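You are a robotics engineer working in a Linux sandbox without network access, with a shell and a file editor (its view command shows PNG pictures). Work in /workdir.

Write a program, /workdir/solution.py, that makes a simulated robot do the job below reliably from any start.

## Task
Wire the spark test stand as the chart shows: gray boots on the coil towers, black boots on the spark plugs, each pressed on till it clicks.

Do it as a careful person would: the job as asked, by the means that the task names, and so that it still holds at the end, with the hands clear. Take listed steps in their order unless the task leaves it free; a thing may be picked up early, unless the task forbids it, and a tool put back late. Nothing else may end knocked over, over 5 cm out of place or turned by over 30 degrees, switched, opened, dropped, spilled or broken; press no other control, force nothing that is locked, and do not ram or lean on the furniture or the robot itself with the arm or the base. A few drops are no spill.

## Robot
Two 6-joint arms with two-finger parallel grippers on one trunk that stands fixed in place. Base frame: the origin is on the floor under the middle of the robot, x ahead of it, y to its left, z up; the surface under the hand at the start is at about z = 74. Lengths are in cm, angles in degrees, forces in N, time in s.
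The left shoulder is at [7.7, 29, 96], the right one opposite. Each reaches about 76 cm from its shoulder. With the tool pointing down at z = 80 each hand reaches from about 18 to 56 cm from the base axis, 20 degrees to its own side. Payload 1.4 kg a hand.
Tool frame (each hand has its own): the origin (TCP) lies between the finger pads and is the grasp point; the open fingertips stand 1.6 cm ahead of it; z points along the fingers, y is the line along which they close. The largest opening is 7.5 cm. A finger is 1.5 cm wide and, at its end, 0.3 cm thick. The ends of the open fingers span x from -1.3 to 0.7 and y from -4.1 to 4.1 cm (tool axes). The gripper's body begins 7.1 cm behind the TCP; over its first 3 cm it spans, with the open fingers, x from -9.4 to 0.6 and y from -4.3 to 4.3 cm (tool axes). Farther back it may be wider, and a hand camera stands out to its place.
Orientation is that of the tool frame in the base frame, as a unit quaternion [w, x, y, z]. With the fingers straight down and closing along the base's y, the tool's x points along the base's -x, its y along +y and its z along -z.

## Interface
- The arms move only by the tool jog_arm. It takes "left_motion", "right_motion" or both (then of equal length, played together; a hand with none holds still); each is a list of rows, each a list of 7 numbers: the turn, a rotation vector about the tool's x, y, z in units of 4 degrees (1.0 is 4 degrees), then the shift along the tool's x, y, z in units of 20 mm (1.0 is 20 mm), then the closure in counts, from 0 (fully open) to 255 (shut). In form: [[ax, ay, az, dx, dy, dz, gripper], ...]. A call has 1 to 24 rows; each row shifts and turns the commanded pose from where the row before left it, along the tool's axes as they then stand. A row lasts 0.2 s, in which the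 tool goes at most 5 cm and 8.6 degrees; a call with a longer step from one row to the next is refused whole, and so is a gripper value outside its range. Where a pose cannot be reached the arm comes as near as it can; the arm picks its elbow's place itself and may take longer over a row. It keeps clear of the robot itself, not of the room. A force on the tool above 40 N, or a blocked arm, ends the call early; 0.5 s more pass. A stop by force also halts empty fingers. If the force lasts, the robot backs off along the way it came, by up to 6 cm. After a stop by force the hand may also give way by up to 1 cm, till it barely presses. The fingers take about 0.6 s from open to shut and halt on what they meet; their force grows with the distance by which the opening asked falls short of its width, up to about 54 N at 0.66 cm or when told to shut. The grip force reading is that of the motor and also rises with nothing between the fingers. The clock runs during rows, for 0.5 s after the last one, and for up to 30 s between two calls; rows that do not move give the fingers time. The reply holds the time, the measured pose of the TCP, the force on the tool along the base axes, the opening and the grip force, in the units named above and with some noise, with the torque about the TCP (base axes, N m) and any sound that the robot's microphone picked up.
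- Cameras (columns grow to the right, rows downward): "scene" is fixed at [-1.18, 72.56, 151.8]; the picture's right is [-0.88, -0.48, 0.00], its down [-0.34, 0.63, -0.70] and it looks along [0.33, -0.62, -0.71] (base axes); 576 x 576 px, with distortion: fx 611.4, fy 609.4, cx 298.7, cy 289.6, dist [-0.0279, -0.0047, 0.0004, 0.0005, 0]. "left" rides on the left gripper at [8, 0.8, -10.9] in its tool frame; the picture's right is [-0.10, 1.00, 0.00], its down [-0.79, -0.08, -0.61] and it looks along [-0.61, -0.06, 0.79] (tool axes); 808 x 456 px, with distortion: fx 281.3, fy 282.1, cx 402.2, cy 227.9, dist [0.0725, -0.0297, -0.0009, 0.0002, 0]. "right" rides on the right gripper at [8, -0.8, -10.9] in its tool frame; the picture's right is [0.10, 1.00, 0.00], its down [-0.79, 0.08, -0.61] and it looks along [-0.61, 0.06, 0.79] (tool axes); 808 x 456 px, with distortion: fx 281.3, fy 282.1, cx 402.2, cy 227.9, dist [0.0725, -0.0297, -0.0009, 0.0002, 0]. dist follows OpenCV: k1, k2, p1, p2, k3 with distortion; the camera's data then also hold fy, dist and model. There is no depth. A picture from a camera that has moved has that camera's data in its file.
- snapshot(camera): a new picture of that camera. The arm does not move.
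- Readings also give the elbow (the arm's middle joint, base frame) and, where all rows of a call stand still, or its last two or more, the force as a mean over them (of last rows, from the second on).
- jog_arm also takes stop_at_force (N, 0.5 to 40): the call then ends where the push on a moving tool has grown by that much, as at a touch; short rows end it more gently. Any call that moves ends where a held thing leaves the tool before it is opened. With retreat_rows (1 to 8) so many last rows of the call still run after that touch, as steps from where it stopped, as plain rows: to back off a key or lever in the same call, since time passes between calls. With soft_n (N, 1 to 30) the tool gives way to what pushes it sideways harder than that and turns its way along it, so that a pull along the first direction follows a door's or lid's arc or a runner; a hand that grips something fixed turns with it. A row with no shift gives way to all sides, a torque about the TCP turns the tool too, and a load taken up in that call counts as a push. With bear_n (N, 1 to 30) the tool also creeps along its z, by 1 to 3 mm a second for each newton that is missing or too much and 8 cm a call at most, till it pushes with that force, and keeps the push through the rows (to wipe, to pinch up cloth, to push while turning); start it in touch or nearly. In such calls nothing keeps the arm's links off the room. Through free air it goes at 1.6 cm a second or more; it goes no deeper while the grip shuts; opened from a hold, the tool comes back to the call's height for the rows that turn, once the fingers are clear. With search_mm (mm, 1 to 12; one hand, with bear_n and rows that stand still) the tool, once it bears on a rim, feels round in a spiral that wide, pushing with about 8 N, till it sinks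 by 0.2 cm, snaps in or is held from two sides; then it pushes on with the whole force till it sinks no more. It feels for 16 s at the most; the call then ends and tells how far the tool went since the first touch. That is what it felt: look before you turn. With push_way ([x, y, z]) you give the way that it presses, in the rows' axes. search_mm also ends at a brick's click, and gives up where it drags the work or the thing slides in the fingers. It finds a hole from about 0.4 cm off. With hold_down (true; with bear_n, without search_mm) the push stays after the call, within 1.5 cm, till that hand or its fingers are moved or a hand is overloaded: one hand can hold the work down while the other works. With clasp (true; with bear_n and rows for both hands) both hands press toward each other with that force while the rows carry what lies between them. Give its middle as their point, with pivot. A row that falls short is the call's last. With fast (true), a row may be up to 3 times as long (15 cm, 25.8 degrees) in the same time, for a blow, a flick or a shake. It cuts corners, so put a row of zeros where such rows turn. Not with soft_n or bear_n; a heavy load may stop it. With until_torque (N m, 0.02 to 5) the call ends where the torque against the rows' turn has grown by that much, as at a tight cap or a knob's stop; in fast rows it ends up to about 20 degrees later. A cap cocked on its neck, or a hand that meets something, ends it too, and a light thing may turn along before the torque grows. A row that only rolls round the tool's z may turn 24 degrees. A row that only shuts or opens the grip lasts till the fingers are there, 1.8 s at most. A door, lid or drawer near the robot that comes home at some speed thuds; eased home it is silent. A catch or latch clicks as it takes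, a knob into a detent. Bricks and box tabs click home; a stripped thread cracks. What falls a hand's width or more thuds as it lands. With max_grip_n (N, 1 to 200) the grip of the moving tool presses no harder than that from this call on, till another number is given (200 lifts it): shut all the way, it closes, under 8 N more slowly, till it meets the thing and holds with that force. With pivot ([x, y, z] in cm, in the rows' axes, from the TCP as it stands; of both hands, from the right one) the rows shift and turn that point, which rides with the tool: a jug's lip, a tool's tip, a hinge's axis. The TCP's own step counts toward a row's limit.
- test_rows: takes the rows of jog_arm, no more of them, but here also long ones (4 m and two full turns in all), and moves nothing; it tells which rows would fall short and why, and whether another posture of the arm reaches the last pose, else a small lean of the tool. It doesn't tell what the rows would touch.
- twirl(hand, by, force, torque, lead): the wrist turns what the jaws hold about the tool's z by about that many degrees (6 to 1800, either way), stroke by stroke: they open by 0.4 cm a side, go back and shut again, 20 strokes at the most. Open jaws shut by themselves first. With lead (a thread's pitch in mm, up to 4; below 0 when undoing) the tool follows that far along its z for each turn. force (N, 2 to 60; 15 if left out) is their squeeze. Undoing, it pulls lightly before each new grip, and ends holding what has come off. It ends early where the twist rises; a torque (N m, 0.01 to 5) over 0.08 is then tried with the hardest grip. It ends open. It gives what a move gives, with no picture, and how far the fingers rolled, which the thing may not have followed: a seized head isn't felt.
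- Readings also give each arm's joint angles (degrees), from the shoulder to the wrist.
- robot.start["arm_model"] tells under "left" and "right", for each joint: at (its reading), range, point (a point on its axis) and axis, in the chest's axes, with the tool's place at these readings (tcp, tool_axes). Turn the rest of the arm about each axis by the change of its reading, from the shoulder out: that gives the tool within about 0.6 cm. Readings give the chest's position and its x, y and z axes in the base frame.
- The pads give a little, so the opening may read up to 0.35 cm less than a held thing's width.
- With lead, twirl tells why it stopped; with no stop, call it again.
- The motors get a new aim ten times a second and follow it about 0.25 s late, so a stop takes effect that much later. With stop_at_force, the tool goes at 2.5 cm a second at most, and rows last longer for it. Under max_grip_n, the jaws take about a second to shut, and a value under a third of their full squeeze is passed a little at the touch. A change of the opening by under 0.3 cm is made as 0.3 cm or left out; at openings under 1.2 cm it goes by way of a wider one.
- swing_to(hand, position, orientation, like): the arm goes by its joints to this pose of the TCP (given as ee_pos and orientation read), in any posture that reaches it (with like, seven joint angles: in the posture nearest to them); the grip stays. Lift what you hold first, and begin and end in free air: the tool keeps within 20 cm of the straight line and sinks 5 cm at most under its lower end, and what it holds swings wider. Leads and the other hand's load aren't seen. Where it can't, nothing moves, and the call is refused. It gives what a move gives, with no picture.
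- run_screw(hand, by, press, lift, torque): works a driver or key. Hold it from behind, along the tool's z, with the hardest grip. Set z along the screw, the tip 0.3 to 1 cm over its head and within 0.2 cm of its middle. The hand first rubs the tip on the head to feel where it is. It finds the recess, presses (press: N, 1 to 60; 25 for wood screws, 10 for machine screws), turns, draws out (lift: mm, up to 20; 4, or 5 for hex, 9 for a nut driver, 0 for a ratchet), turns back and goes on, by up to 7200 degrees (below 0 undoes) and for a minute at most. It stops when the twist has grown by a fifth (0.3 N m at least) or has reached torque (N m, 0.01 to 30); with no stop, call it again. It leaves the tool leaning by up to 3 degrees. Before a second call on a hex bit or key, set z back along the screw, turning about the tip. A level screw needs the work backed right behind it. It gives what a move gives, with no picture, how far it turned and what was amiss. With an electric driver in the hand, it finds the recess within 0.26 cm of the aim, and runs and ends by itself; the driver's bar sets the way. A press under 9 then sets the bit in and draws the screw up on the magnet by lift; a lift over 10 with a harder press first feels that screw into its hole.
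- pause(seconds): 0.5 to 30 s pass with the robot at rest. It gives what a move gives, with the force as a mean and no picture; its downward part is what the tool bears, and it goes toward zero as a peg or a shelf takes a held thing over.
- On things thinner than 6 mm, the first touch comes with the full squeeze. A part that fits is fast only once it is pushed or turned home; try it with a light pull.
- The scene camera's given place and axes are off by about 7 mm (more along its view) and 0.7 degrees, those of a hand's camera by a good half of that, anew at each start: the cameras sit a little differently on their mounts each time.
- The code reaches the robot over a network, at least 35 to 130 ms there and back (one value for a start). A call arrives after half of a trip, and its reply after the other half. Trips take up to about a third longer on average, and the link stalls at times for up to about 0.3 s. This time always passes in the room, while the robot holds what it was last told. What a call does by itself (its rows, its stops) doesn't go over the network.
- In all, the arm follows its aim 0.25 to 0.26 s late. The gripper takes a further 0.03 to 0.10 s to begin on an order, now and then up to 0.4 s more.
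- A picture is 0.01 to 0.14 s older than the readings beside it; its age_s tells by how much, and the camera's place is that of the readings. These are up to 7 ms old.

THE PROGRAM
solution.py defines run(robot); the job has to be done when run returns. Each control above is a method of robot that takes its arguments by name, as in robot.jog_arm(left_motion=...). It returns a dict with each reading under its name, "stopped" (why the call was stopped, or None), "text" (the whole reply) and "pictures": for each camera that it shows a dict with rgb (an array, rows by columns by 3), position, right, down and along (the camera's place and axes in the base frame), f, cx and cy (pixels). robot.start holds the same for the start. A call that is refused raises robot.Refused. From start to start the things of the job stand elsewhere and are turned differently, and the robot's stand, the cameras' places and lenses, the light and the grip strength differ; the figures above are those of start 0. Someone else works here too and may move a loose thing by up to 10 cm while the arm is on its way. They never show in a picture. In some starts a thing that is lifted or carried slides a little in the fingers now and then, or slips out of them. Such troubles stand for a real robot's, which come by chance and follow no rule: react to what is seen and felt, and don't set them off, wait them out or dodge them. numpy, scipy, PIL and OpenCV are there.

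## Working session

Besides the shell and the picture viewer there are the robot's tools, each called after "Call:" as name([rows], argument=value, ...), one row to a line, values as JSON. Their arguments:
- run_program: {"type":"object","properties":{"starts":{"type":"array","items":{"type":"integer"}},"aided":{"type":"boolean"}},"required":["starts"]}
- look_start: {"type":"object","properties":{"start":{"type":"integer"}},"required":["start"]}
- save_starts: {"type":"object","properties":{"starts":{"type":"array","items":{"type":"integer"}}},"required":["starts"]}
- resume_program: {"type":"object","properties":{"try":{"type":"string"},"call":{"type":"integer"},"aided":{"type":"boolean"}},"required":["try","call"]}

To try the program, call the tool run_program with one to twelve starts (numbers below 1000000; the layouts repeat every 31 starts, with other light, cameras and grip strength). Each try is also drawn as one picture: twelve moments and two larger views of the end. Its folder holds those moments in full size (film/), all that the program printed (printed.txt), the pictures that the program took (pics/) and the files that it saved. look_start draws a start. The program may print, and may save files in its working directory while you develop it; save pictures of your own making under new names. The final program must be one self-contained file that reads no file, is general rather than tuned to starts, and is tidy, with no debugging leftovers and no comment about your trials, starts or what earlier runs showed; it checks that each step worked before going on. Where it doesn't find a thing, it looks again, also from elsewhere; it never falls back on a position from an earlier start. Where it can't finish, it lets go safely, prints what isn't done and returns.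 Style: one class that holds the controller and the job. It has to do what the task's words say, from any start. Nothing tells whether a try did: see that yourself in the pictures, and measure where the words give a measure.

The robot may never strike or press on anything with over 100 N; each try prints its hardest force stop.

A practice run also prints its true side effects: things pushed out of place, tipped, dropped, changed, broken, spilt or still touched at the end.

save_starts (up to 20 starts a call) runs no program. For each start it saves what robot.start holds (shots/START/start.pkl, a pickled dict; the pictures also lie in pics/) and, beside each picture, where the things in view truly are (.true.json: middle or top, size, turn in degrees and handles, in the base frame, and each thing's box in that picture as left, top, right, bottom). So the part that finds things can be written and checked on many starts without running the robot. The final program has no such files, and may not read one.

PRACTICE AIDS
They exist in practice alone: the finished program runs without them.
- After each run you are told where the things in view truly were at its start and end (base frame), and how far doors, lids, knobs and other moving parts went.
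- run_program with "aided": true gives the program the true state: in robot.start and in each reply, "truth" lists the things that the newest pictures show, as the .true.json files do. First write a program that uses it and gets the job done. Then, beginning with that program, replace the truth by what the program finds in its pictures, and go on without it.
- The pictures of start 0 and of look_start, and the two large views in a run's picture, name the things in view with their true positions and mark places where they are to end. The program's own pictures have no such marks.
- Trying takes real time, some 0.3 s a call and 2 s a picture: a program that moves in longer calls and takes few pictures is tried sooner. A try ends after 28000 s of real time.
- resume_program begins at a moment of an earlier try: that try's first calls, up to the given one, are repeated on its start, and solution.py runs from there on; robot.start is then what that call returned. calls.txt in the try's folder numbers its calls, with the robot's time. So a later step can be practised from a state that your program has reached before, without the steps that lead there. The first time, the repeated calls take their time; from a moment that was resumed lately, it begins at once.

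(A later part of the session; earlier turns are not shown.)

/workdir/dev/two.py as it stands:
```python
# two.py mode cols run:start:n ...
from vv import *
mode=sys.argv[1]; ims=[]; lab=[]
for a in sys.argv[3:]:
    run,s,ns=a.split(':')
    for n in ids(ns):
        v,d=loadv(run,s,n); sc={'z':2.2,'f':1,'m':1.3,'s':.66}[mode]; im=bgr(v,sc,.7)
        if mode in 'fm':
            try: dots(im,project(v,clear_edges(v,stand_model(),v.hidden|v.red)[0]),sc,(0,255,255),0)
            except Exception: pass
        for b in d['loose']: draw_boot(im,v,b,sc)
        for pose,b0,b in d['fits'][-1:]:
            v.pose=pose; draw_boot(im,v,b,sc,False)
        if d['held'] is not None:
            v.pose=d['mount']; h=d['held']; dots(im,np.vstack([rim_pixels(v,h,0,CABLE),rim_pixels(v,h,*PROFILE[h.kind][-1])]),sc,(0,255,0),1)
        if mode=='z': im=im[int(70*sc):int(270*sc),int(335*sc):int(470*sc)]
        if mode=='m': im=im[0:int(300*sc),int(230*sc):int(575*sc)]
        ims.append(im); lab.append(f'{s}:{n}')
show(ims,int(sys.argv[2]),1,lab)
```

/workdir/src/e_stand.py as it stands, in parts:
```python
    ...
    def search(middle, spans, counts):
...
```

```bash
cd /workdir/dev && python two.py m 4 33:438:169,170 33:457:157,158 33:453:149,150,151 33:438:140 33:437:96 33:456:56; grep -n "def fit_held" -A32 ../src/f_boots.py
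```

```text
175:def fit_held(view, boot, gap):
176-    """A boot in the fingers, corrected for how it has slipped; None if it is gone. All is in the tool's frame."""
177-    expected = end_pixels(view, boot)
178-    end = find_cable_end(view, expected[0])
179-    if end is None:  # another cable may cover it
180-        return boot if sample(view.redness, expected[:1] - [0, 4])[0] > 0.5 else None
181-    slip, lever = np.linalg.norm(end - expected[0]), along(boot, 0.0) - PADS
182-    spread = np.diag(np.array([0.025, 0.012, 0.08, 0.04, 0.02]) + slip * np.array([0.012, 0, 0.02, 0, 0.01])) ** 2
183-    droop = np.array([1, 0, -lever[2], 0, lever[0]])  # a tilt about the cable's end
184-
185-    def moved(step):
186-        return carried(frame(origin=PADS) @ nudge(np.r_[0, step]) @ frame(origin=-PADS), boot)
187-
188-    step, mouth, doubt = np.zeros(5), expected[1], 100.0
189-    for stage in range(4):
190-        now = end_pixels(view, moved(step))
191-        jacobian = np.stack([(end_pixels(view, moved(step + 1e-4 * e)) - now).ravel() / 1e-4 for e in np.eye(5)], axis=1)
192-        if stage == 2:
193-            shifts = np.arange(-2 * slip - 24, 2 * slip + 4, 0.25)
194-            evidence = mouth_evidence(view, moved(step), min((gap + 0.1) / (2 * PROFILE[boot.kind][-1, 1]), 1), shifts)
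195-            best = (evidence - np.minimum(0.15 * (shifts / (slip + 3)) ** 2, 0.45)).argmax()
196-            if evidence[best] > 0.3:
197-                mouth, doubt = now[1] + shifts[best] * unit(now[1] - now[0]), 0.6
198-                spread += (0.02 * min(shifts[best] + 4, 0)) ** 2 * np.outer(droop, droop)
199-        weighted = jacobian.T * np.array([0.5, 0.5, 100, doubt]) ** -2
200-        step = np.linalg.solve(weighted @ jacobian + np.linalg.inv(spread), weighted @ (np.r_[end, mouth] - now.ravel() + jacobian @ step))
201-    return moved(step)
202-
203-
204-def shade_fits(view, boot, slack=0.0):
205-    shade = shade_of(view, boot)
206-    return shade < 0.55 + slack if boot.kind == "black" else shade > 0.5 - slack
207-
```

View /workdir/dev/z.png

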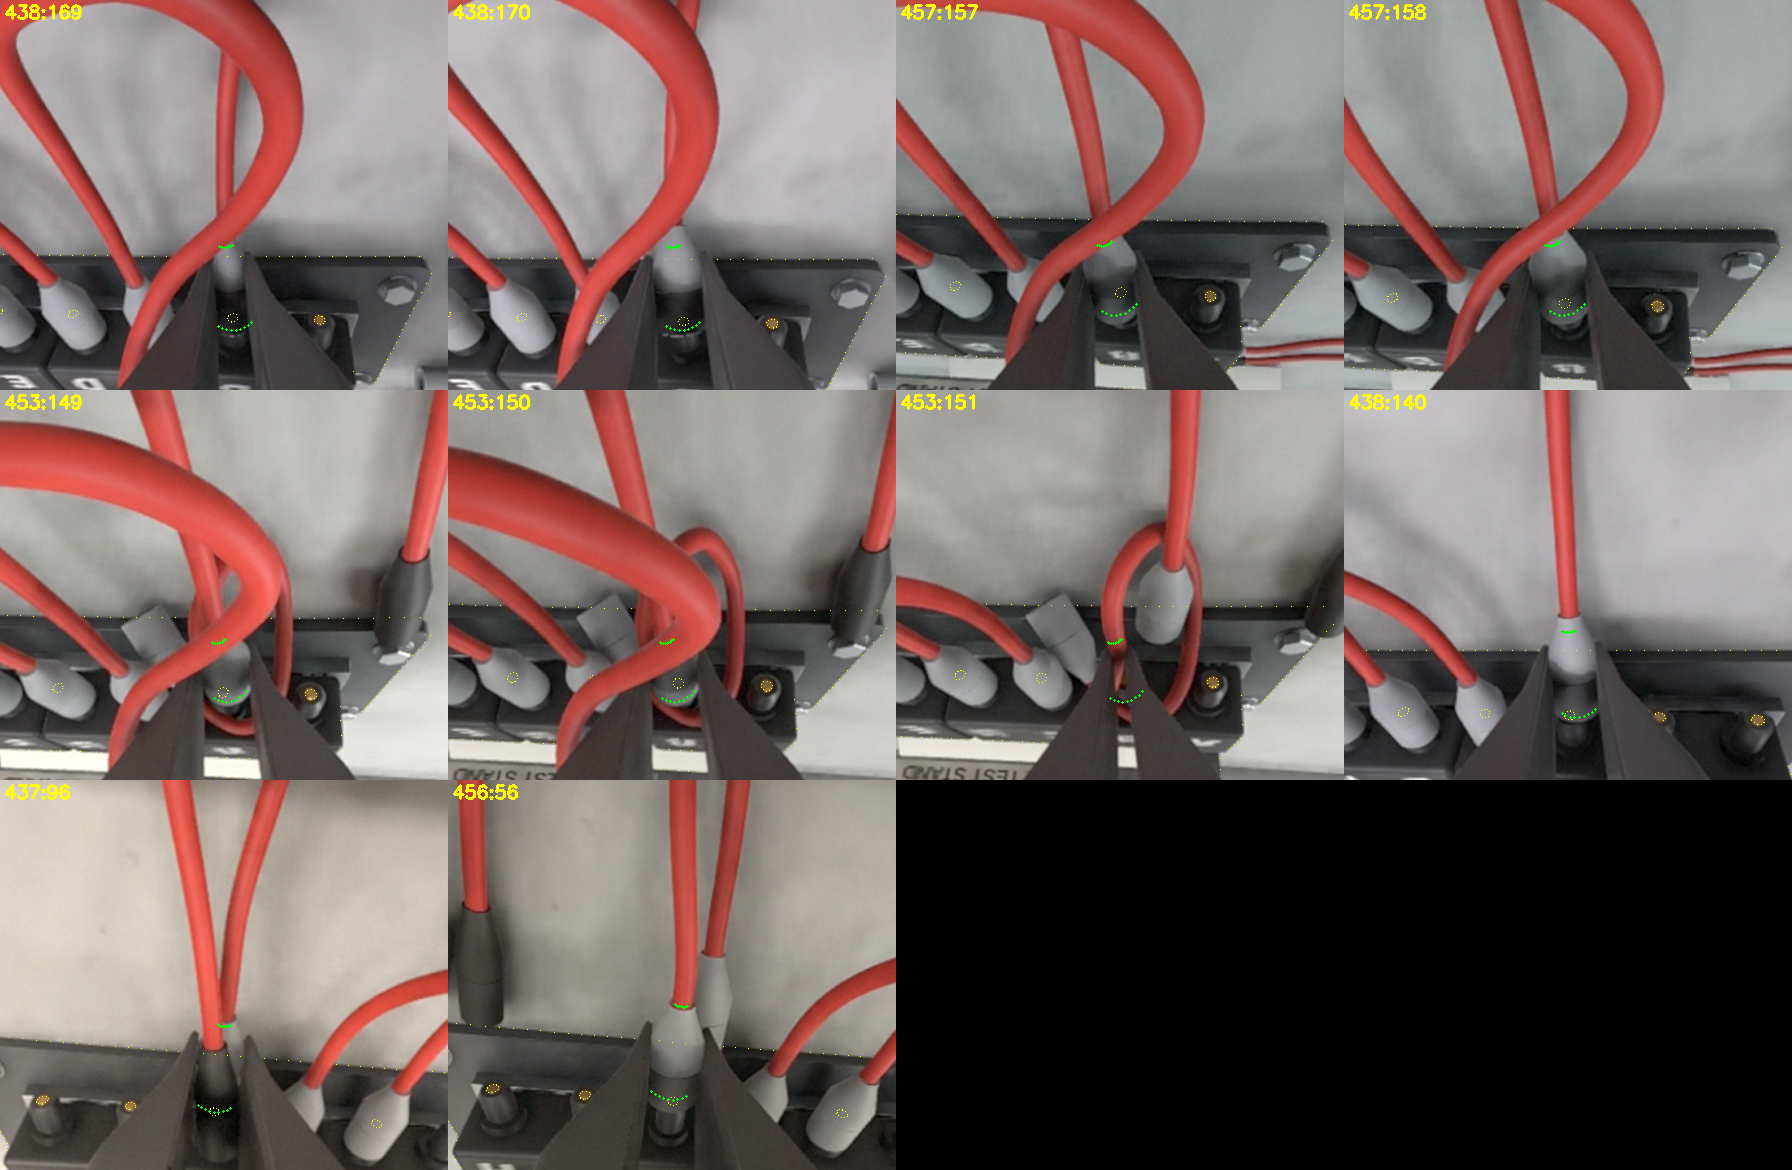

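```bash
cd /workdir/dev && grep -n "# LEAD\|# PINCH \|# LAY\|NOTE" ../runs/033_start453/log.txt | cut -c1-150; cat lp.py; cat ../src/f_cables.py
```

```text
23:    # LEAD look 8 g[ 1.07 23.28  1.08] yaw-87 up0 m1.03 wing 1 ends 2 others 3
127:    # LEAD look 26 g[-12.27 -13.25   0.95] yaw73 up-1 m0.86 wing -1 ends 2 others 3
234:    # LEAD look 44 g[ -0.06 -26.02   1.07] yaw58 up2 m1.04 wing -1 ends 2 others 2
336:    # LEAD look 62 g[ 18.24 -27.88   0.98] yaw87 up3 m1.04 wing -1 ends 2 others 1
340:    # PINCH look 63
360:    # LEAD look 67 g[ 17.09 -34.34   0.73] yaw76 up2 m1.04 wing -1 ends 2 others 1
461:    # LEAD look 85 g[ 15.77 -17.85   0.95] yaw116 up2 m1.04 wing -1 ends 2 others 0
476:    # LAY (-1, -0.0)
492:    # LEAD look 92 g[ -2.64 -26.26   1.07] yaw90 up-2 m1.04 wing -1 ends 2 others 0
743:    # LEAD look 125 g[-13.79  25.61   0.71] yaw-92 up1 m1.04 wing 1 ends 2 others 2
847:    # LEAD look 144 g[23.06 25.72  0.58] yaw-87 up2 m1.04 wing 1 ends 2 others 1
906:    # NOTE c754 look 151 the boot has slipped
922:    # LEAD look 155 g[-3.46 15.2   0.55] yaw11 up-4 m1.03 wing 1 ends 2 others 1
1030:    # LEAD look 174 g[28.38 18.4   0.53] yaw-20 up1 m1.04 wing -1 ends 2 others 0
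1044:    # LAY (1, 1.3)
1060:    # LEAD look 181 g[11.93 32.51  0.74] yaw-119 up5 m0.94 wing 1 ends 2 others 0
import sys,pickle; sys.path.insert(0,'/workdir/dev')
from vv import *
def leadpic(run,s,n,ks,sc=1.5,crop=(150,660,0,330)):
    L=pickle.load(open(f'/workdir/runs/{run:03d}_start{s}/leads{n:03d}.pkl','rb')); ims=[]
    for k in ks:
        v,d=loadv(run,s,L['shots'][k]); im=bgr(v,sc,.7)
        for l,c in zip([L['best']]+L['lying'],[(0,255,0),(255,255,0),(255,0,255),(0,255,255),(255,0,0)]):
            dots(im,project(v,l.points),sc,c,1)
        ims.append(im[int(crop[2]*sc):int(crop[3]*sc),int(crop[0]*sc):int(crop[1]*sc)])
    return ims
if __name__=='__main__':
    ims=[]
    for a in sys.argv[1:]:
        run,s,n,ks=a.split(':'); ims+=leadpic(int(run),int(s),int(n),[int(k) for k in ks])
    show(ims,2,1,['']*len(ims))


# ------------------------------------------------------------------ cables

STEP, NODES = 0.8, 41
LYING = np.interp(np.arange(NODES), [0, 12, 28, 40], [0.95, 0.35, 0.35, 0.95])  # heights along a lead that lies flat
GIRTH = np.r_[1.0, 1, 1, 0.9, 0.7, [CABLE] * NODES, 0.7, 0.9, 1, 1, 1]  # radii along a lead, from mouth to mouth


def triangulated(boot, views):
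    """A boot from one view, placed along its line of sight by the others."""
    sight = np.r_[0, 0, 0, unit(boot.eye - along(boot, 0.0)) @ boot.pose[:3, :3]]
    found, merits = copy(boot), [boot.merit]
    found.covariance = boot.covariance + 0.8 * np.outer(sight, sight)
    for view in views:
        hidden = flagged(view.hidden, project(view, along(found, np.array([-1.5, 0, 2])))).any()
        if np.linalg.norm(view.pose[:3, 3] - boot.eye) > 4 and not hidden:
            again = fit_boot(view, loosened(found, 2, 0.15))
            merits.append(again.merit)
            if again.merit > 0.6:
                found = again
    found.merit = np.mean(sorted(merits)[-2:])
    return found


def off_cable(view, points):
    """From 0 for points on the middle of a cable in the picture to 1 for points clear of all red; NaN if unseen."""
    if not hasattr(view, "inset"):
        inside, outside = (cv2.distanceTransform(np.uint8(mask), cv2.DIST_L2, 5) for mask in (view.red, ~view.red))
        view.inset = cv2.GaussianBlur(inside - outside, (0, 0), 0.8)
    pixels, depth = project(view, points), (points - view.pose[:3, 3]) @ view.pose[:3, 2]
    miss = np.clip((CABLE - sample(view.inset, pixels) * depth / view.focal[0]) / 0.6, 0, 1)
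    return np.where(flagged(view.hidden, pixels), np.nan, miss ** 1.5)


def trace(views, boot, others):
    """Points along a boot's cable and their misfit, by a beam search for a gently bent way to another boot."""
    random = np.random.default_rng(0)
    ends = np.array([along(other, 0.0) for other in others if other.kind != boot.kind] + [99 * Z])
    paths = along(boot, 0.0) + random.normal(0, [0.1, 0.1, 0.25], (60, 1, 3))
    ways, costs = np.tile(-boot.pose[:3, 0], (60, 1)), np.zeros(60)
    for node in range(1, NODES):
        parent = np.repeat(np.arange(len(costs)), 5000 // len(costs))
        supple = 0.16 + 0.24 * np.exp(-((node - NODES / 2) / 5) ** 4)
        swerve = random.normal(0, [1.3, 1.3, 0.8], (len(parent), 3)) * random.uniform(0.1, 1.3, (len(parent), 1))
        way = unit(ways[parent] + supple * swerve)
        points = paths[parent, -1] + STEP * way
        misses = np.array([off_cable(view, points) for view in views])
        short = np.linalg.norm(points[:, None] - ends, axis=2).min(axis=1) - (NODES - node) * STEP
        cost = (costs[parent] + 0.12 * ((way - ways[parent]) ** 2 @ [1, 1, 2.5]) / supple ** 2
                + 2 * (np.nansum(misses, axis=0) + 0.3) / (np.isfinite(misses).sum(axis=0) + 0.5)
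                + 0.03 * np.abs(points[:, 2] - LYING[node]) + 0.1 * np.clip(short, 0, 3) ** 2)
        order = np.argsort(cost)[:2500]
        cells = np.rint(np.c_[points * 2, way * 2.5])[order] @ 601.0 ** np.arange(6)[::-1]
        keep = order[np.sort(np.unique(cells, return_index=True)[1])[:250]]
        paths, ways, costs = np.concatenate([paths[parent[keep]], points[keep, None]], axis=1), way[keep], cost[keep]
    return paths[0], costs[0]


def apart(first, second):
    """Distances, as seen from above, between two sets of points."""
    return np.linalg.norm(first[:, None, :2] - second[None, :, :2], axis=2)


def traced_leads(views, boots):
    """The leads that these boots belong to: each with its boots by kind, and points from mouth to mouth."""
    found, leads = [(*trace(views, boot, boots), boot) for boot in boots], []
    for cable, misfit, boot in sorted(found, key=lambda entry: entry[1] - 15 * entry[2].merit):
        overlaps = [(apart(cable, lead.points).min(axis=1) < 0.7).mean() + 0.35 * (lead.boots.get(boot.kind) is boot)
                    for lead in leads]
        if misfit > 45 or max(overlaps, default=0) > 0.6:
            continue
        misses = [np.linalg.norm(along(other, 0.0) - cable[-1]) + 9 * (other.kind == boot.kind) for other in boots]
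        ends = [boots[np.argmin(misses)]] * int(min(misses) < 3)
        stations = STEP * np.arange(1, 6)
        beyond = along(ends[0], stations) if ends else cable[-1] + np.outer(stations, unit(cable[-1] - cable[-4]) * [1, 1, 0])
        points = np.vstack([along(boot, stations[::-1]), cable, beyond])
        glow = [np.where(off_cable(view, points) < 0.3,
                         np.log(sample(cv2.dilate(view.tint, np.ones((3, 3))), project(view, points)) + 9), np.nan)
                for view in views]
        leads.append(SimpleNamespace(boots={end.kind: end for end in ends + [boot]}, points=points, glow=np.array(glow)))
    return leads


def beneath(lead, other):
    """From 0 to 1: how clearly a lead passes under another somewhere. It is lower there, and in the other's shadow."""
    distance, lower = apart(lead.points, other.points), other.points[:, 2] - lead.points[:, 2:]
    darker, signs = other.glow[:, None] - lead.glow[:, :, None], [0.0]
    for i, j in np.argwhere((distance == minimum_filter(distance, 7)) & (distance < 0.75) & (abs(lower) < 3.5)):
        near = (distance < 1.7) & np.outer(*(abs(np.arange(len(GIRTH)) - node) < 3 for node in (i, j)))
        signs.append(lower[i, j] / 1.5 + 20 * np.nansum(darker[:, near]) / (np.isfinite(darker[:, near]).sum() + 5))
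    return np.tanh(max(signs)) * (lead is not other)


def lie_of(lead):
    """A level frame between a lead's boots; its x points away from the bend."""
    middle = lead.points[[2, -3]].mean(axis=0)
    way = middle - lead.points[20:31].mean(axis=0)
    return boot_pose([*middle[:2], 1.0], np.arctan2(way[1], way[0]))


def wing_of(lead):
    """To which side of its gray boot's heading a lead bends: 1 to the left, -1 to the right."""
    pose = lead.boots["gray"].pose
    order = 1 if np.linalg.norm(lead.points[5] - pose[:3, 3]) < np.linalg.norm(lead.points[-6] - pose[:3, 3]) else -1
    ways = np.diff(lead.points[::order][13:-13], axis=0)
    return 1 if np.cross(ways[:-1], ways[1:])[:, 2].sum() < 0 else -1
```

```bash
cd /workdir/dev && python lp.py 33:453:144:12 33:456:45:02 33:456:52:02
```

```text
(no output)
```

View /workdir/dev/z.png

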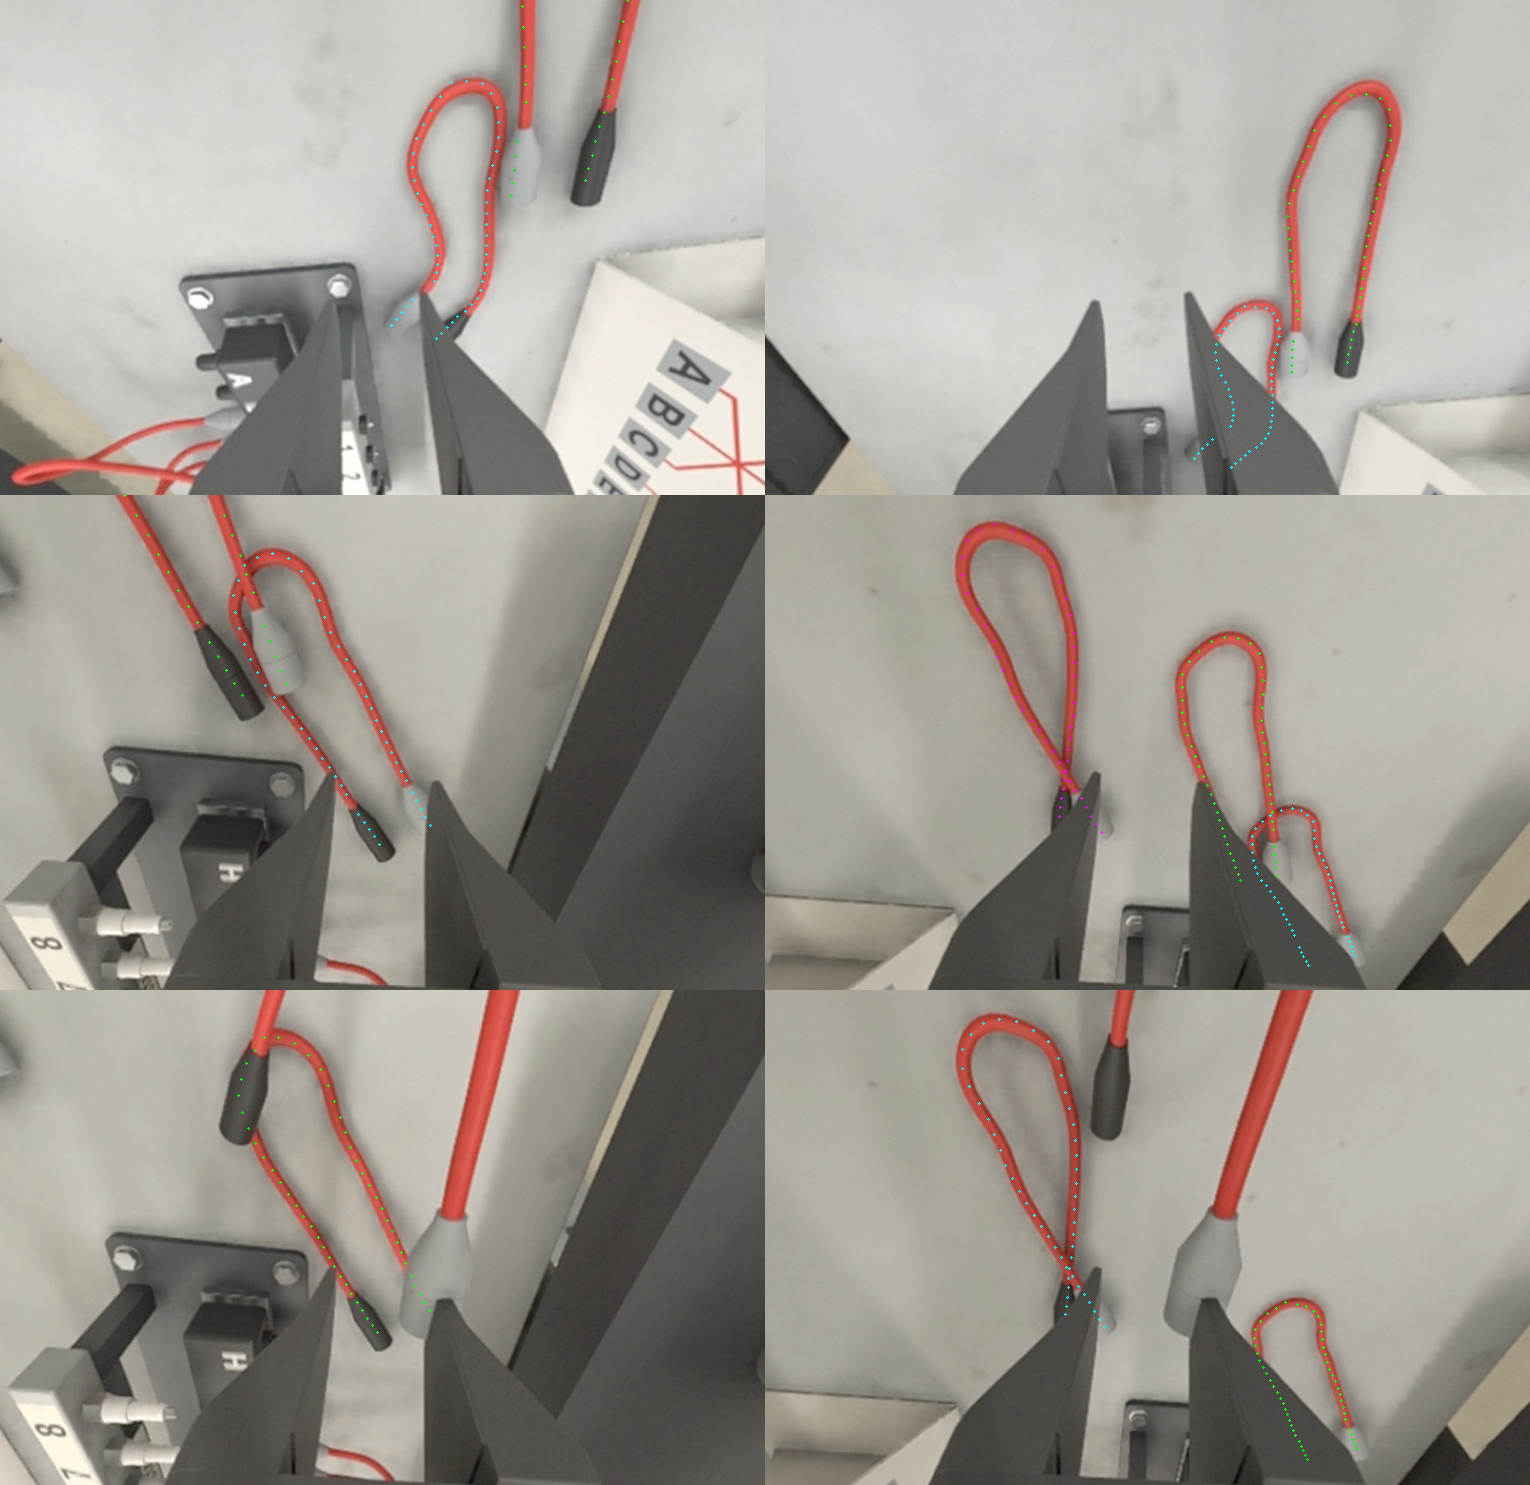

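```bash
cd /workdir/dev && python two.py z 6 33:456:46,47,48 33:453:145,146,147 33:437:93,94,95 33:456:53,54,55; sed -n 836,872p ../runs/033_start453/log.txt | cut -c1-200
```

```text
    travel c686 t978 l [-4.85 25.42 15.37] y-90 l0 p-0 err [-0.04  0.1   0.01] q [ 41.  12. 110.  55.  93. -48.]
    look 141 c687 l share 0.86 at [-4.81 25.5  15.43] y-90 l-0 p0 corr [ 0.08 -0.01  0.05] [-0.16  0.13  0.1 ] gap 2.95 cpu 1.4
    travel c688 t982 l [15.15 28.08 15.07] y-90 l0 p10 err [-0.   -0.04  0.12] q [ 19.  45.  59.  70.  84. -69.]
    look 142 c689 l share 0.91 at [15.06 27.95 15.32] y-90 l0 p10 corr [-0.08 -0.1   0.13] [-0.18  0.03  0.27] gap 2.95 cpu 1.9
    travel c690 t985 l [13.15 39.42 15.37] y-90 l0 p-0 err [-0.29  0.32 -0.19] q [  9.  36.  76.  66.  93. -80.]
    look 143 c691 l share -1.00 at [12.85 39.73 15.19] y-90 l-0 p0 corr [0. 0. 0.] [0. 0. 0.] gap 2.95 cpu 1.4
    travel c692 t988 l [-4.85 39.42 15.37] y-90 l0 p-0 err [-0.12  0.11  0.33] q [ 15.  -2. 125.  55.  93. -74.]
    look 144 c693 l share -1.00 at [-4.98 39.53 15.71] y-90 l-0 p0 corr [0. 0. 0.] [0. 0. 0.] gap 2.95 cpu 2.3
    loose g[23.06 25.72  0.58] yaw-87 up2 m1.04; b[27.69 25.25 -0.1 ] yaw-87 up-1 m1.04; b[19.57 11.68 -0.02] yaw-121 up-3 m1.02; g[16.09 14.88  0.6 ] yaw-123 up-0 m0.95
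    plan g[23.06 25.72  0.58] yaw-87 up2 m1.04 -> left cost 0.24 grip [2.   0.   0.74] y-0 l0 p32 cpu 0.1
    plan g[16.09 14.88  0.6 ] yaw-123 up-0 m0.95 -> left cost 23.45 grip [ 1.25 -0.21  0.52] y-0 l22 p45 cpu 0.2
    # LEAD look 144 g[23.06 25.72  0.58] yaw-87 up2 m1.04 wing 1 ends 2 others 1
    plan g[23.06 25.72  0.58] yaw-87 up2 m1.04 -> left cost 0.24 grip [2.   0.   0.74] y-0 l0 p32 cpu 0.1
    plan g[23.06 25.72  0.58] yaw-87 up2 m1.04 -> left cost 0.24 grip [2.   0.   0.74] y-0 l0 p32 cpu 0.1
    travel c695 t997 l [23.04 26.    6.31] y-87 l0 p34 err [ 0.02 -0.07  0.1 ] q [ 12.  68.  39.  62.  60. -72.]
    look 145 c696 l share 0.96 at [22.96 25.95  6.76] y-87 l0 p34 corr [-0.1   0.03  0.34] [-0.14 -0.05  0.03] gap 3.26 cpu 1.6
    plan g[23.48 25.81  1.02] yaw-85 up0 m1.04 -> left cost 0.32 grip [2.   0.   0.74] y-0 l0 p32 cpu 0.2
    reach c699 [22.97 25.88  3.97] y-85 l0 p32 [ 0.05 -0.03  0.17] [-0.11  0.08 -0.13] [-0.05  0.08 -0.09] F [6.9, -0.8, -1.7]
    look 146 c700 l share 0.75 at [22.99 25.95  3.86] y-84 l0 p32 corr [ 0.07 -0.01 -0.01] [ 0.17 -0.06  0.13] gap 3.26 cpu 1.6
    reach c702 [22.92 25.84  1.79] y-85 l-0 p32 [0.14 0.08 0.04] [ 0.1  -0.02  0.07] F [-6.7, 1.2, 0.4]
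    look 147 c703 l share 0.75 at [23.08 25.84  1.94] y-85 l0 p32 corr [0.05 0.02 0.08] [-0.03 -0.11 -0.01] gap 3.26 cpu 1.7
    boot g[23.45 25.77  1.06] yaw-85 up0 m0.98 
    squeeze gap 2.14 55.2
    follow c705 [22.64 25.92  5.78] y-85 l-1 p32 F [1.1, -1.3, -0.8] gap 2.14
    follow c706 [-6.18 26.07 25.11] y-58 l-1 p33 F [2.2, -0.5, 0.3] gap 2.11
    travel c706 t1016 l [-6.05 26.08 24.88] y-57 l0 p32 err [-0.12 -0.02  0.23] q [ 28. -18. 119.  48.  77. -24.]
    follow c707 [-5.84 13.68 10.15] y-36 l-0 p33 F [1.2, -0.4, 2.3] gap 2.03
    follow c708 [-2.67 10.41  5.14] y1 l-6 p34 F [-1.0, 1.5, 5.9] gap 1.96
    travel c708 t1023 l [-3.5  10.11  4.63] y0 l-7 p32 err [0.83 0.3  0.5 ] q [ 55.  27. 119.   6. 117.  53.]
    look 148 c709 l share 0.90 at [-2.41 10.59  5.03] y1 l-6 p34 corr [ 0.27  0.18 -0.1 ] [ 0.18 -0.42  0.11] gap 1.96 cpu 2.2
    held COVERED 0.00 grip [ 2.   -0.    0.88] y0 l0 p32 mouth [-0.17 10.54  4.25] 
    reach c711 [-3.5  10.11  4.63] y0 l-7 p32 [0.67 0.61 0.23] [0.35 0.29 0.17] F [2.1, 3.6, 1.0]
    reach c715 [-2.8  10.11  4.63] y0 l-7 p32 [-0.15  0.36 -0.16] [-0.23  0.1  -0.09] [-0.17  0.13 -0.17] [-0.14  0.1  -0.12] F [1.0, 4.3, 0.2]
    look 149 c716 l share 0.91 at [-2.95 10.34  4.34] y-0 l-7 p31 corr [-0.01  0.13 -0.17] [ 0.15  0.06 -0.08] gap 1.98 cpu 2.4
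    held COVERED 0.00 grip [ 2.   -0.    0.88] y0 l0 p32 mouth [-0.76 10.22  3.45] 
    reach c720 [-2.8  10.11  4.63] y0 l-7 p32 [-0.16  0.09 -0.12] [-0.17 -0.07 -0.09] [-0.09 -0.13  0.01] [ 0.04 -0.04  0.11] F [0.2, 2.2, -0.4]
    look 150 c721 l share 0.91 at [-2.78 10.    4.74] y0 l-7 p32 corr [-0.01 -0.07 -0.  ] [-0.02 -0.06 -0.11] gap 1.96 cpu 1.9
```

View /workdir/dev/z.png

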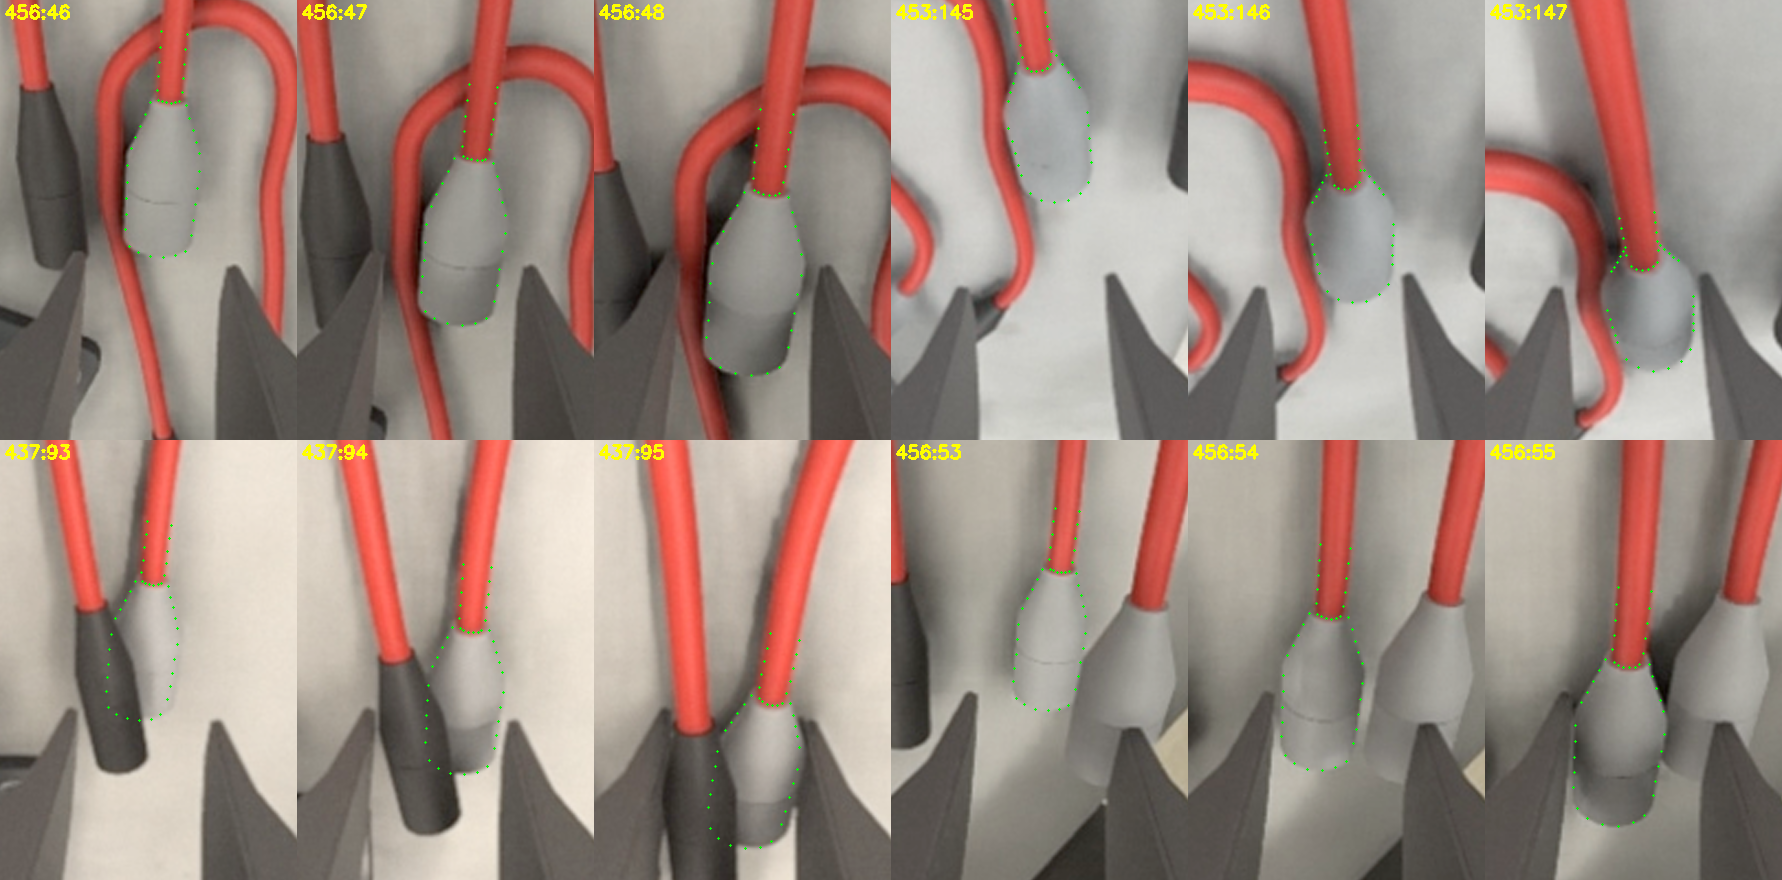

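```bash
cd /workdir && cat > dev/t57.py <<'E'
import glob,re,collections
rows=[]
for f in sorted(glob.glob('runs/0[23][0-9]_*/log.txt')):
    if int(f[5:8])<25: continue
    L=open(f).read().split('\n'); look=0
    for i,l in enumerate(L):
        m=re.match(r'\s+look (\d+)',l)
        if m: look=int(m[1])
        if l.strip().startswith('squeeze gap') and L[i-1].strip().startswith('boot ') and not any('# PINCH look' in x for x in L[i-7:i]):
            k=L[i-1].split()[1][0]; z=float(re.search(r'\[(.*?)\]',L[i-1])[1].split()[2]); g=float(l.split()[2])
            nxt=''
            for x in L[i+1:]:
                if x.startswith('== op') or 'squeeze' in x: break
                if 'NOTE' in x: nxt=x.split('look')[1]; break
            rows.append((k,z>2.5,g,f[5:-8],look,nxt))
for k in 'gb':
  for on in (False,True):
    R=[r for r in rows if r[0]==k and r[1]==on]
    print(k,on,len(R),sorted(collections.Counter(round(r[2],1) for r in R).items()))
    lo,hi=(1.15,1.35) if k=='g' else (1.55,1.75)
    for r in R:
        if not lo<r[2]<hi: print('   ',r)
E
python dev/t57.py; grep -n "max_grip" -r src old dev/*.py | head
```

```text
g False 373 [(0.8, 1), (0.9, 1), (1.2, 349), (1.3, 18), (1.6, 1), (2.0, 2), (2.1, 1)]
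    ('g', False, 0.93, '029_start177', 29, '')
    ('g', False, 2.01, '029_start177', 36, '')
    ('g', False, 1.57, '033_start437', 95, ' 96 the boot has turned in the fingers')
    ('g', False, 2.14, '033_start453', 147, ' 151 the boot has slipped')
    ('g', False, 0.78, '033_start456', 48, ' 48 the fingers missed the boot')
    ('g', False, 1.99, '033_start456', 55, ' 56 the boot has turned in the fingers')
g True 13 [(1.9, 8), (2.0, 5)]
    ('g', True, 1.93, '025_start56', 29, '')
    ('g', True, 1.99, '026_start84', 22, '')
    ('g', True, 1.91, '026_start84', 40, '')
    ('g', True, 1.99, '026_start84', 58, '')
    ('g', True, 1.93, '026_start87', 22, '')
    ('g', True, 1.93, '026_start87', 53, '')
    ('g', True, 1.93, '026_start87', 95, '')
    ('g', True, 1.99, '027_start115', 35, '')
    ('g', True, 1.94, '028_start59', 20, '')
    ('g', True, 2.01, '029_start177', 49, '')
    ('g', True, 1.92, '029_start177', 96, '')
    ('g', True, 1.98, '029_start177', 120, '')
    ('g', True, 1.92, '033_start437', 88, '')
b False 267 [(1.6, 216), (1.7, 51)]
b True 121 [(1.5, 1), (1.6, 71), (1.7, 49)]
    ('b', True, 1.46, '033_start437', 77, ' 80 the boot has come off 5')
dev/e6.py:7:    d.shut('left',255,max_grip_n=20); d.snap('left')
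dev/e6.py:9:    d.shut('left',255,n=3,max_grip_n=200); d.snap('left')
dev/x1.py:4:        s.jog([np.zeros(6)], max_grip_n=f); s.jog([np.zeros(6)] * 3); W('    # GRIP', f, s.gap(), s.reply[h + '_gripper_force'])
```

```bash
cd /workdir && cat dev/x1.py | head -20; grep -h "# GRIP" runs/*/log.txt | head -40; cd dev; python two.py z 6 29:177:27,28,29,34,35,36; grep -n "squeeze gap 0.93" -B12 -A40 ../runs/029_start177/log.txt | grep -v "mouth \[.*lag" | cut -c1-170
```

```text
def _sq(s, least, most):
    h = s.hand; s.counts[h] = 255
    for f in (6, 10, 14, 18, 24, 32, 42, 200):
        s.jog([np.zeros(6)], max_grip_n=f); s.jog([np.zeros(6)] * 3); W('    # GRIP', f, s.gap(), s.reply[h + '_gripper_force'])
    return True
Dev.squeeze = _sq
    # GRIP 6 1.6 7.5
    # GRIP 10 1.6 7.0
    # GRIP 14 1.51 11.8
    # GRIP 18 1.46 14.3
    # GRIP 24 1.38 22.1
    # GRIP 32 1.31 30.7
    # GRIP 42 1.31 30.9
    # GRIP 200 1.22 56.6
    # GRIP 6 1.72 6.9
    # GRIP 10 1.72 6.8
    # GRIP 14 1.72 10.2
    # GRIP 18 1.69 16.2
    # GRIP 24 1.67 21.6
    # GRIP 32 1.66 33.5
    # GRIP 42 1.66 33.0
    # GRIP 200 1.64 56.6
128-    plan g[  1.3  -26.77   0.98] yaw109 up0 m0.97 -> right cost 1.80 grip [ 1.75 -0.12  0.95] y-0 l7 p9 cpu 0.3
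129-    # PINCHPLAN cost 0.64 [ 10.25 -37.5    1.66] y-74 l0 p-0
130-    plan g[  1.3  -26.77   0.98] yaw109 up0 m0.97 -> right cost 0.82 grip [2.48 0.   1.  ] y-0 l0 p1 cpu 0.2
131-    plan g[  1.3  -26.77   0.98] yaw109 up0 m0.97 -> right cost 0.82 grip [2.48 0.   1.  ] y-0 l0 p1 cpu 0.2
132-    travel c105 t191 r [  1.19 -26.46   6.98] y109 l0 p1 err [0.01 0.15 0.09] q [   2.    7.  138.   32.   86. -109.]
133-    look 27 c106 r share 0.76 at [  1.17 -26.25   7.02] y109 l-0 p1 corr [-0.03  0.06 -0.05] [-0.04 -0.34 -0.32] gap 3.22 cpu 2.5
134-    plan g[  1.12 -26.79   1.03] yaw109 up0 m0.98 -> right cost 0.82 grip [2.48 0.   1.  ] y-0 l0 p1 cpu 0.4
135-    reach c107 [  1.24 -26.37   4.23] y109 l0 p1 [-0.03  0.1   0.05] F [-0.8, -0.7, 2.0]
136-    look 28 c108 r share 0.77 at [  1.21 -26.35   4.48] y109 l-0 p1 corr [ 0.   -0.08  0.2 ] [-0.08  0.01  0.2 ] gap 3.22 cpu 1.7
137-    reach c111 [  1.07 -26.45   2.01] y111 l0 p1 [-0.09  0.07  0.19] [-0.11 -0.04  0.12] [-0.09 -0.06  0.08] F [-4.9, 0.6, 17.4]
138-    look 29 c112 r share 0.88 at [  0.96 -26.39   2.18] y111 l0 p0 corr [-0.01  0.13  0.09] [-0.14 -0.01  0.01] gap 3.19 cpu 2.1
139-    boot g[  0.93 -26.89   1.05] yaw111 up-0 m0.96 
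140:    squeeze gap 0.93 56.8
141-    follow c114 [  1.57 -26.3    6.22] y112 l-1 p1 F [-0.2, -0.4, -1.2] gap 0.87
142-    # LAY (-1, -0.0)
143-    follow c115 [  1.11 -38.12  23.22] y70 l-0 p1 F [-2.7, 0.4, -2.3] gap 0.74
144-    travel c115 t204 r [  1.03 -38.26  23.16] y70 l0 p1 err [0.08 0.14 0.05] q [-23.   3. 103.  72.  86. -94.]
145-    follow c116 [ -0.84 -37.55   2.78] y70 l0 p1 F [-1.6, 1.3, 1.2] gap 0.74
146-    reach c118 [ -0.82 -37.64   5.28] y70 l-0 p1 [ 0.06 -0.01 -0.03] F [1.2, -0.8, -3.2]
147-    reach c119 [ -0.76 -37.66   8.25] y70 l-0 p1 [-0.09  0.06 -0.04] F [-0.7, 0.5, -3.6]
148-    travel c120 t213 r [ -4.74 -25.96  15.96] y90 l0 p-0 err [-0.04 -0.01 -0.05] q [  5. -15. 136.  57.  87. -86.]
149-    look 30 c121 r share 0.71 at [ -4.72 -25.97  15.87] y90 l-0 p0 corr [ 0.06  0.01 -0.04] [-0.01 -0.02 -0.03] gap 3.25 cpu 1.8
150-    travel c122 t219 r [ 15.26 -25.96  15.96] y90 l0 p-0 err [0.05 0.22 0.01] q [  2.  29.  86.  63.  87. -89.]
151-    look 31 c123 r share 0.88 at [ 15.21 -25.67  15.91] y90 l-0 p0 corr [-0.1   0.07 -0.07] [ 0.11 -0.13  0.42] gap 3.25 cpu 2.7
152-    travel c124 t225 r [ 13.26 -39.96  15.96] y90 l0 p-0 err [-0.19  0.03 -0.18] q [ -19.   28.   88.   62.   87. -110.]
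153-    look 32 c125 r share -1.00 at [ 13.07 -39.93  15.79] y90 l0 p0 corr [0. 0. 0.] [0. 0. 0.] gap 3.25 cpu 1.6
154-    travel c126 t233 r [ -4.97 -39.73  15.96] y75 l0 p-0 err [-0.1   0.22 -0.17] q [ -31.   -5.  128.   55.   87. -108.]
155-    look 33 c127 r share -1.00 at [ -5.07 -39.51  15.8 ] y75 l0 p0 corr [0. 0. 0.] [0. 0. 0.] gap 3.25 cpu 2.6
156-    loose b[ -4.56 -14.49   0.79] yaw119 up-1 m1.04; b[ 24.75 -20.34   0.39] yaw92 up-2 m1.04; g[ -8.17 -17.63   1.52] yaw120 up3 m1.01; g[ 20.36 -21.06   0.79] yaw92
157-    plan g[ -8.17 -17.63   1.52] yaw120 up3 m1.01 -> right cost 0.02 grip [ 1.98 -0.11  0.92] y-0 l7 p13 cpu 0.1
158-    plan g[ 20.36 -21.06   0.79] yaw92 up2 m0.97 -> right cost 0.13 grip [1.98 0.   0.93] y-0 l0 p13 cpu 0.1
159-    plan g[ 16.27 -30.06   0.98] yaw118 up2 m0.97 -> right cost 12.92 grip [ 1.75 -0.23  0.93] y-0 l14 p9 cpu 0.1
160-    # LEAD look 33 g[ -8.17 -17.63   1.52] yaw120 up3 m1.01 wing -1 ends 2 others 2
161-    plan g[ -8.17 -17.63   1.52] yaw120 up3 m1.01 -> right cost 0.02 grip [ 1.98 -0.11  0.92] y-0 l7 p13 cpu 0.1
162-    plan g[ -8.17 -17.63   1.52] yaw120 up3 m1.01 -> right cost 0.02 grip [ 1.98 -0.11  0.92] y-0 l7 p13 cpu 0.1
163-    travel c128 t241 r [ -7.32 -17.66   7.38] y121 l7 p16 err [-0.11 -0.06 -0.  ] q [  19.    1.  144.   43.   73. -104.]
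164-    look 34 c129 r share 0.78 at [ -7.29 -17.64   7.27] y121 l7 p16 corr [ 0.14  0.07 -0.11] [-0.13 -0.95 -0.04] gap 3.25 cpu 1.9
165-    plan g[ -8.45 -17.38   1.36] yaw120 up-2 m0.90 -> right cost 0.33 grip [ 1.68 -0.22  0.9 ] y-0 l14 p13 cpu 0.1
166-    reach c131 [ -7.63 -17.28   4.41] y120 l14 p11 [-0.12 -0.12 -0.  ] [-0.08  0.01 -0.03] F [-1.3, -1.2, 1.4]
167-    look 35 c132 r share 0.81 at [ -7.61 -17.35   4.31] y120 l14 p11 corr [ 0.11 -0.08 -0.06] [ 0.14 -0.08 -0.11] gap 3.25 cpu 1.6
168-    reach c134 [ -8.08 -17.61   2.18] y121 l14 p11 [-0.33 -0.08  0.08] [-0.06  0.01 -0.09] F [1.2, 0.8, 0.6]
169-    look 36 c135 r share 0.90 at [ -8.19 -17.68   2.34] y120 l14 p10 corr [-0.05 -0.08  0.25] [-0.29  0.05  0.05] gap 3.25 cpu 1.6
170-    boot g[ -8.31 -17.37   1.41] yaw120 up-2 m1.03 
171-    squeeze gap 2.01 57.3
172-    follow c137 [ -7.38 -17.2    5.93] y120 l14 p10 F [-0.7, -0.8, -1.8] gap 2.01
173-    follow c138 [ -6.26 -26.41  24.9 ] y75 l0 p12 F [0.4, 0.1, -0.3] gap 2.01
174-    travel c138 t258 r [ -6.1  -26.34  24.88] y74 l0 p12 err [-0.16 -0.07  0.03] q [ -7. -20. 118.  79.  76. -83.]
175-    follow c140 [ -5.44 -10.09   4.8 ] y0 l-0 p12 F [-4.0, -3.1, -0.3] gap 2.01
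176-    follow c141 [-3.89 -1.95  4.51] y0 l-0 p12 F [0.0, 0.1, 1.3] gap 2.6
177-    travel c141 t268 r [-3.76 -2.    4.64] y0 l0 p12 err [-0.13  0.05 -0.13] q [ 45.  20. 128.  22.  96.  43.]
178-    look 37 c142 r share 0.87 at [-3.77 -2.13  4.43] y0 l-1 p12 corr [ 0.12 -0.18 -0.08] [-0.56  0.11 -0.01] gap 2.6 cpu 2.0
179-    held moved 0.81 grip [1.06 0.28 0.88] y-2 l0 p8 mouth [-0.56 -2.29  3.78] 
180-    reach c143 [-4.44 -1.72  4.64] y-2 l0 p8 [ 0.03 -0.09 -0.22] F [-2.3, -1.9, 0.4]
```

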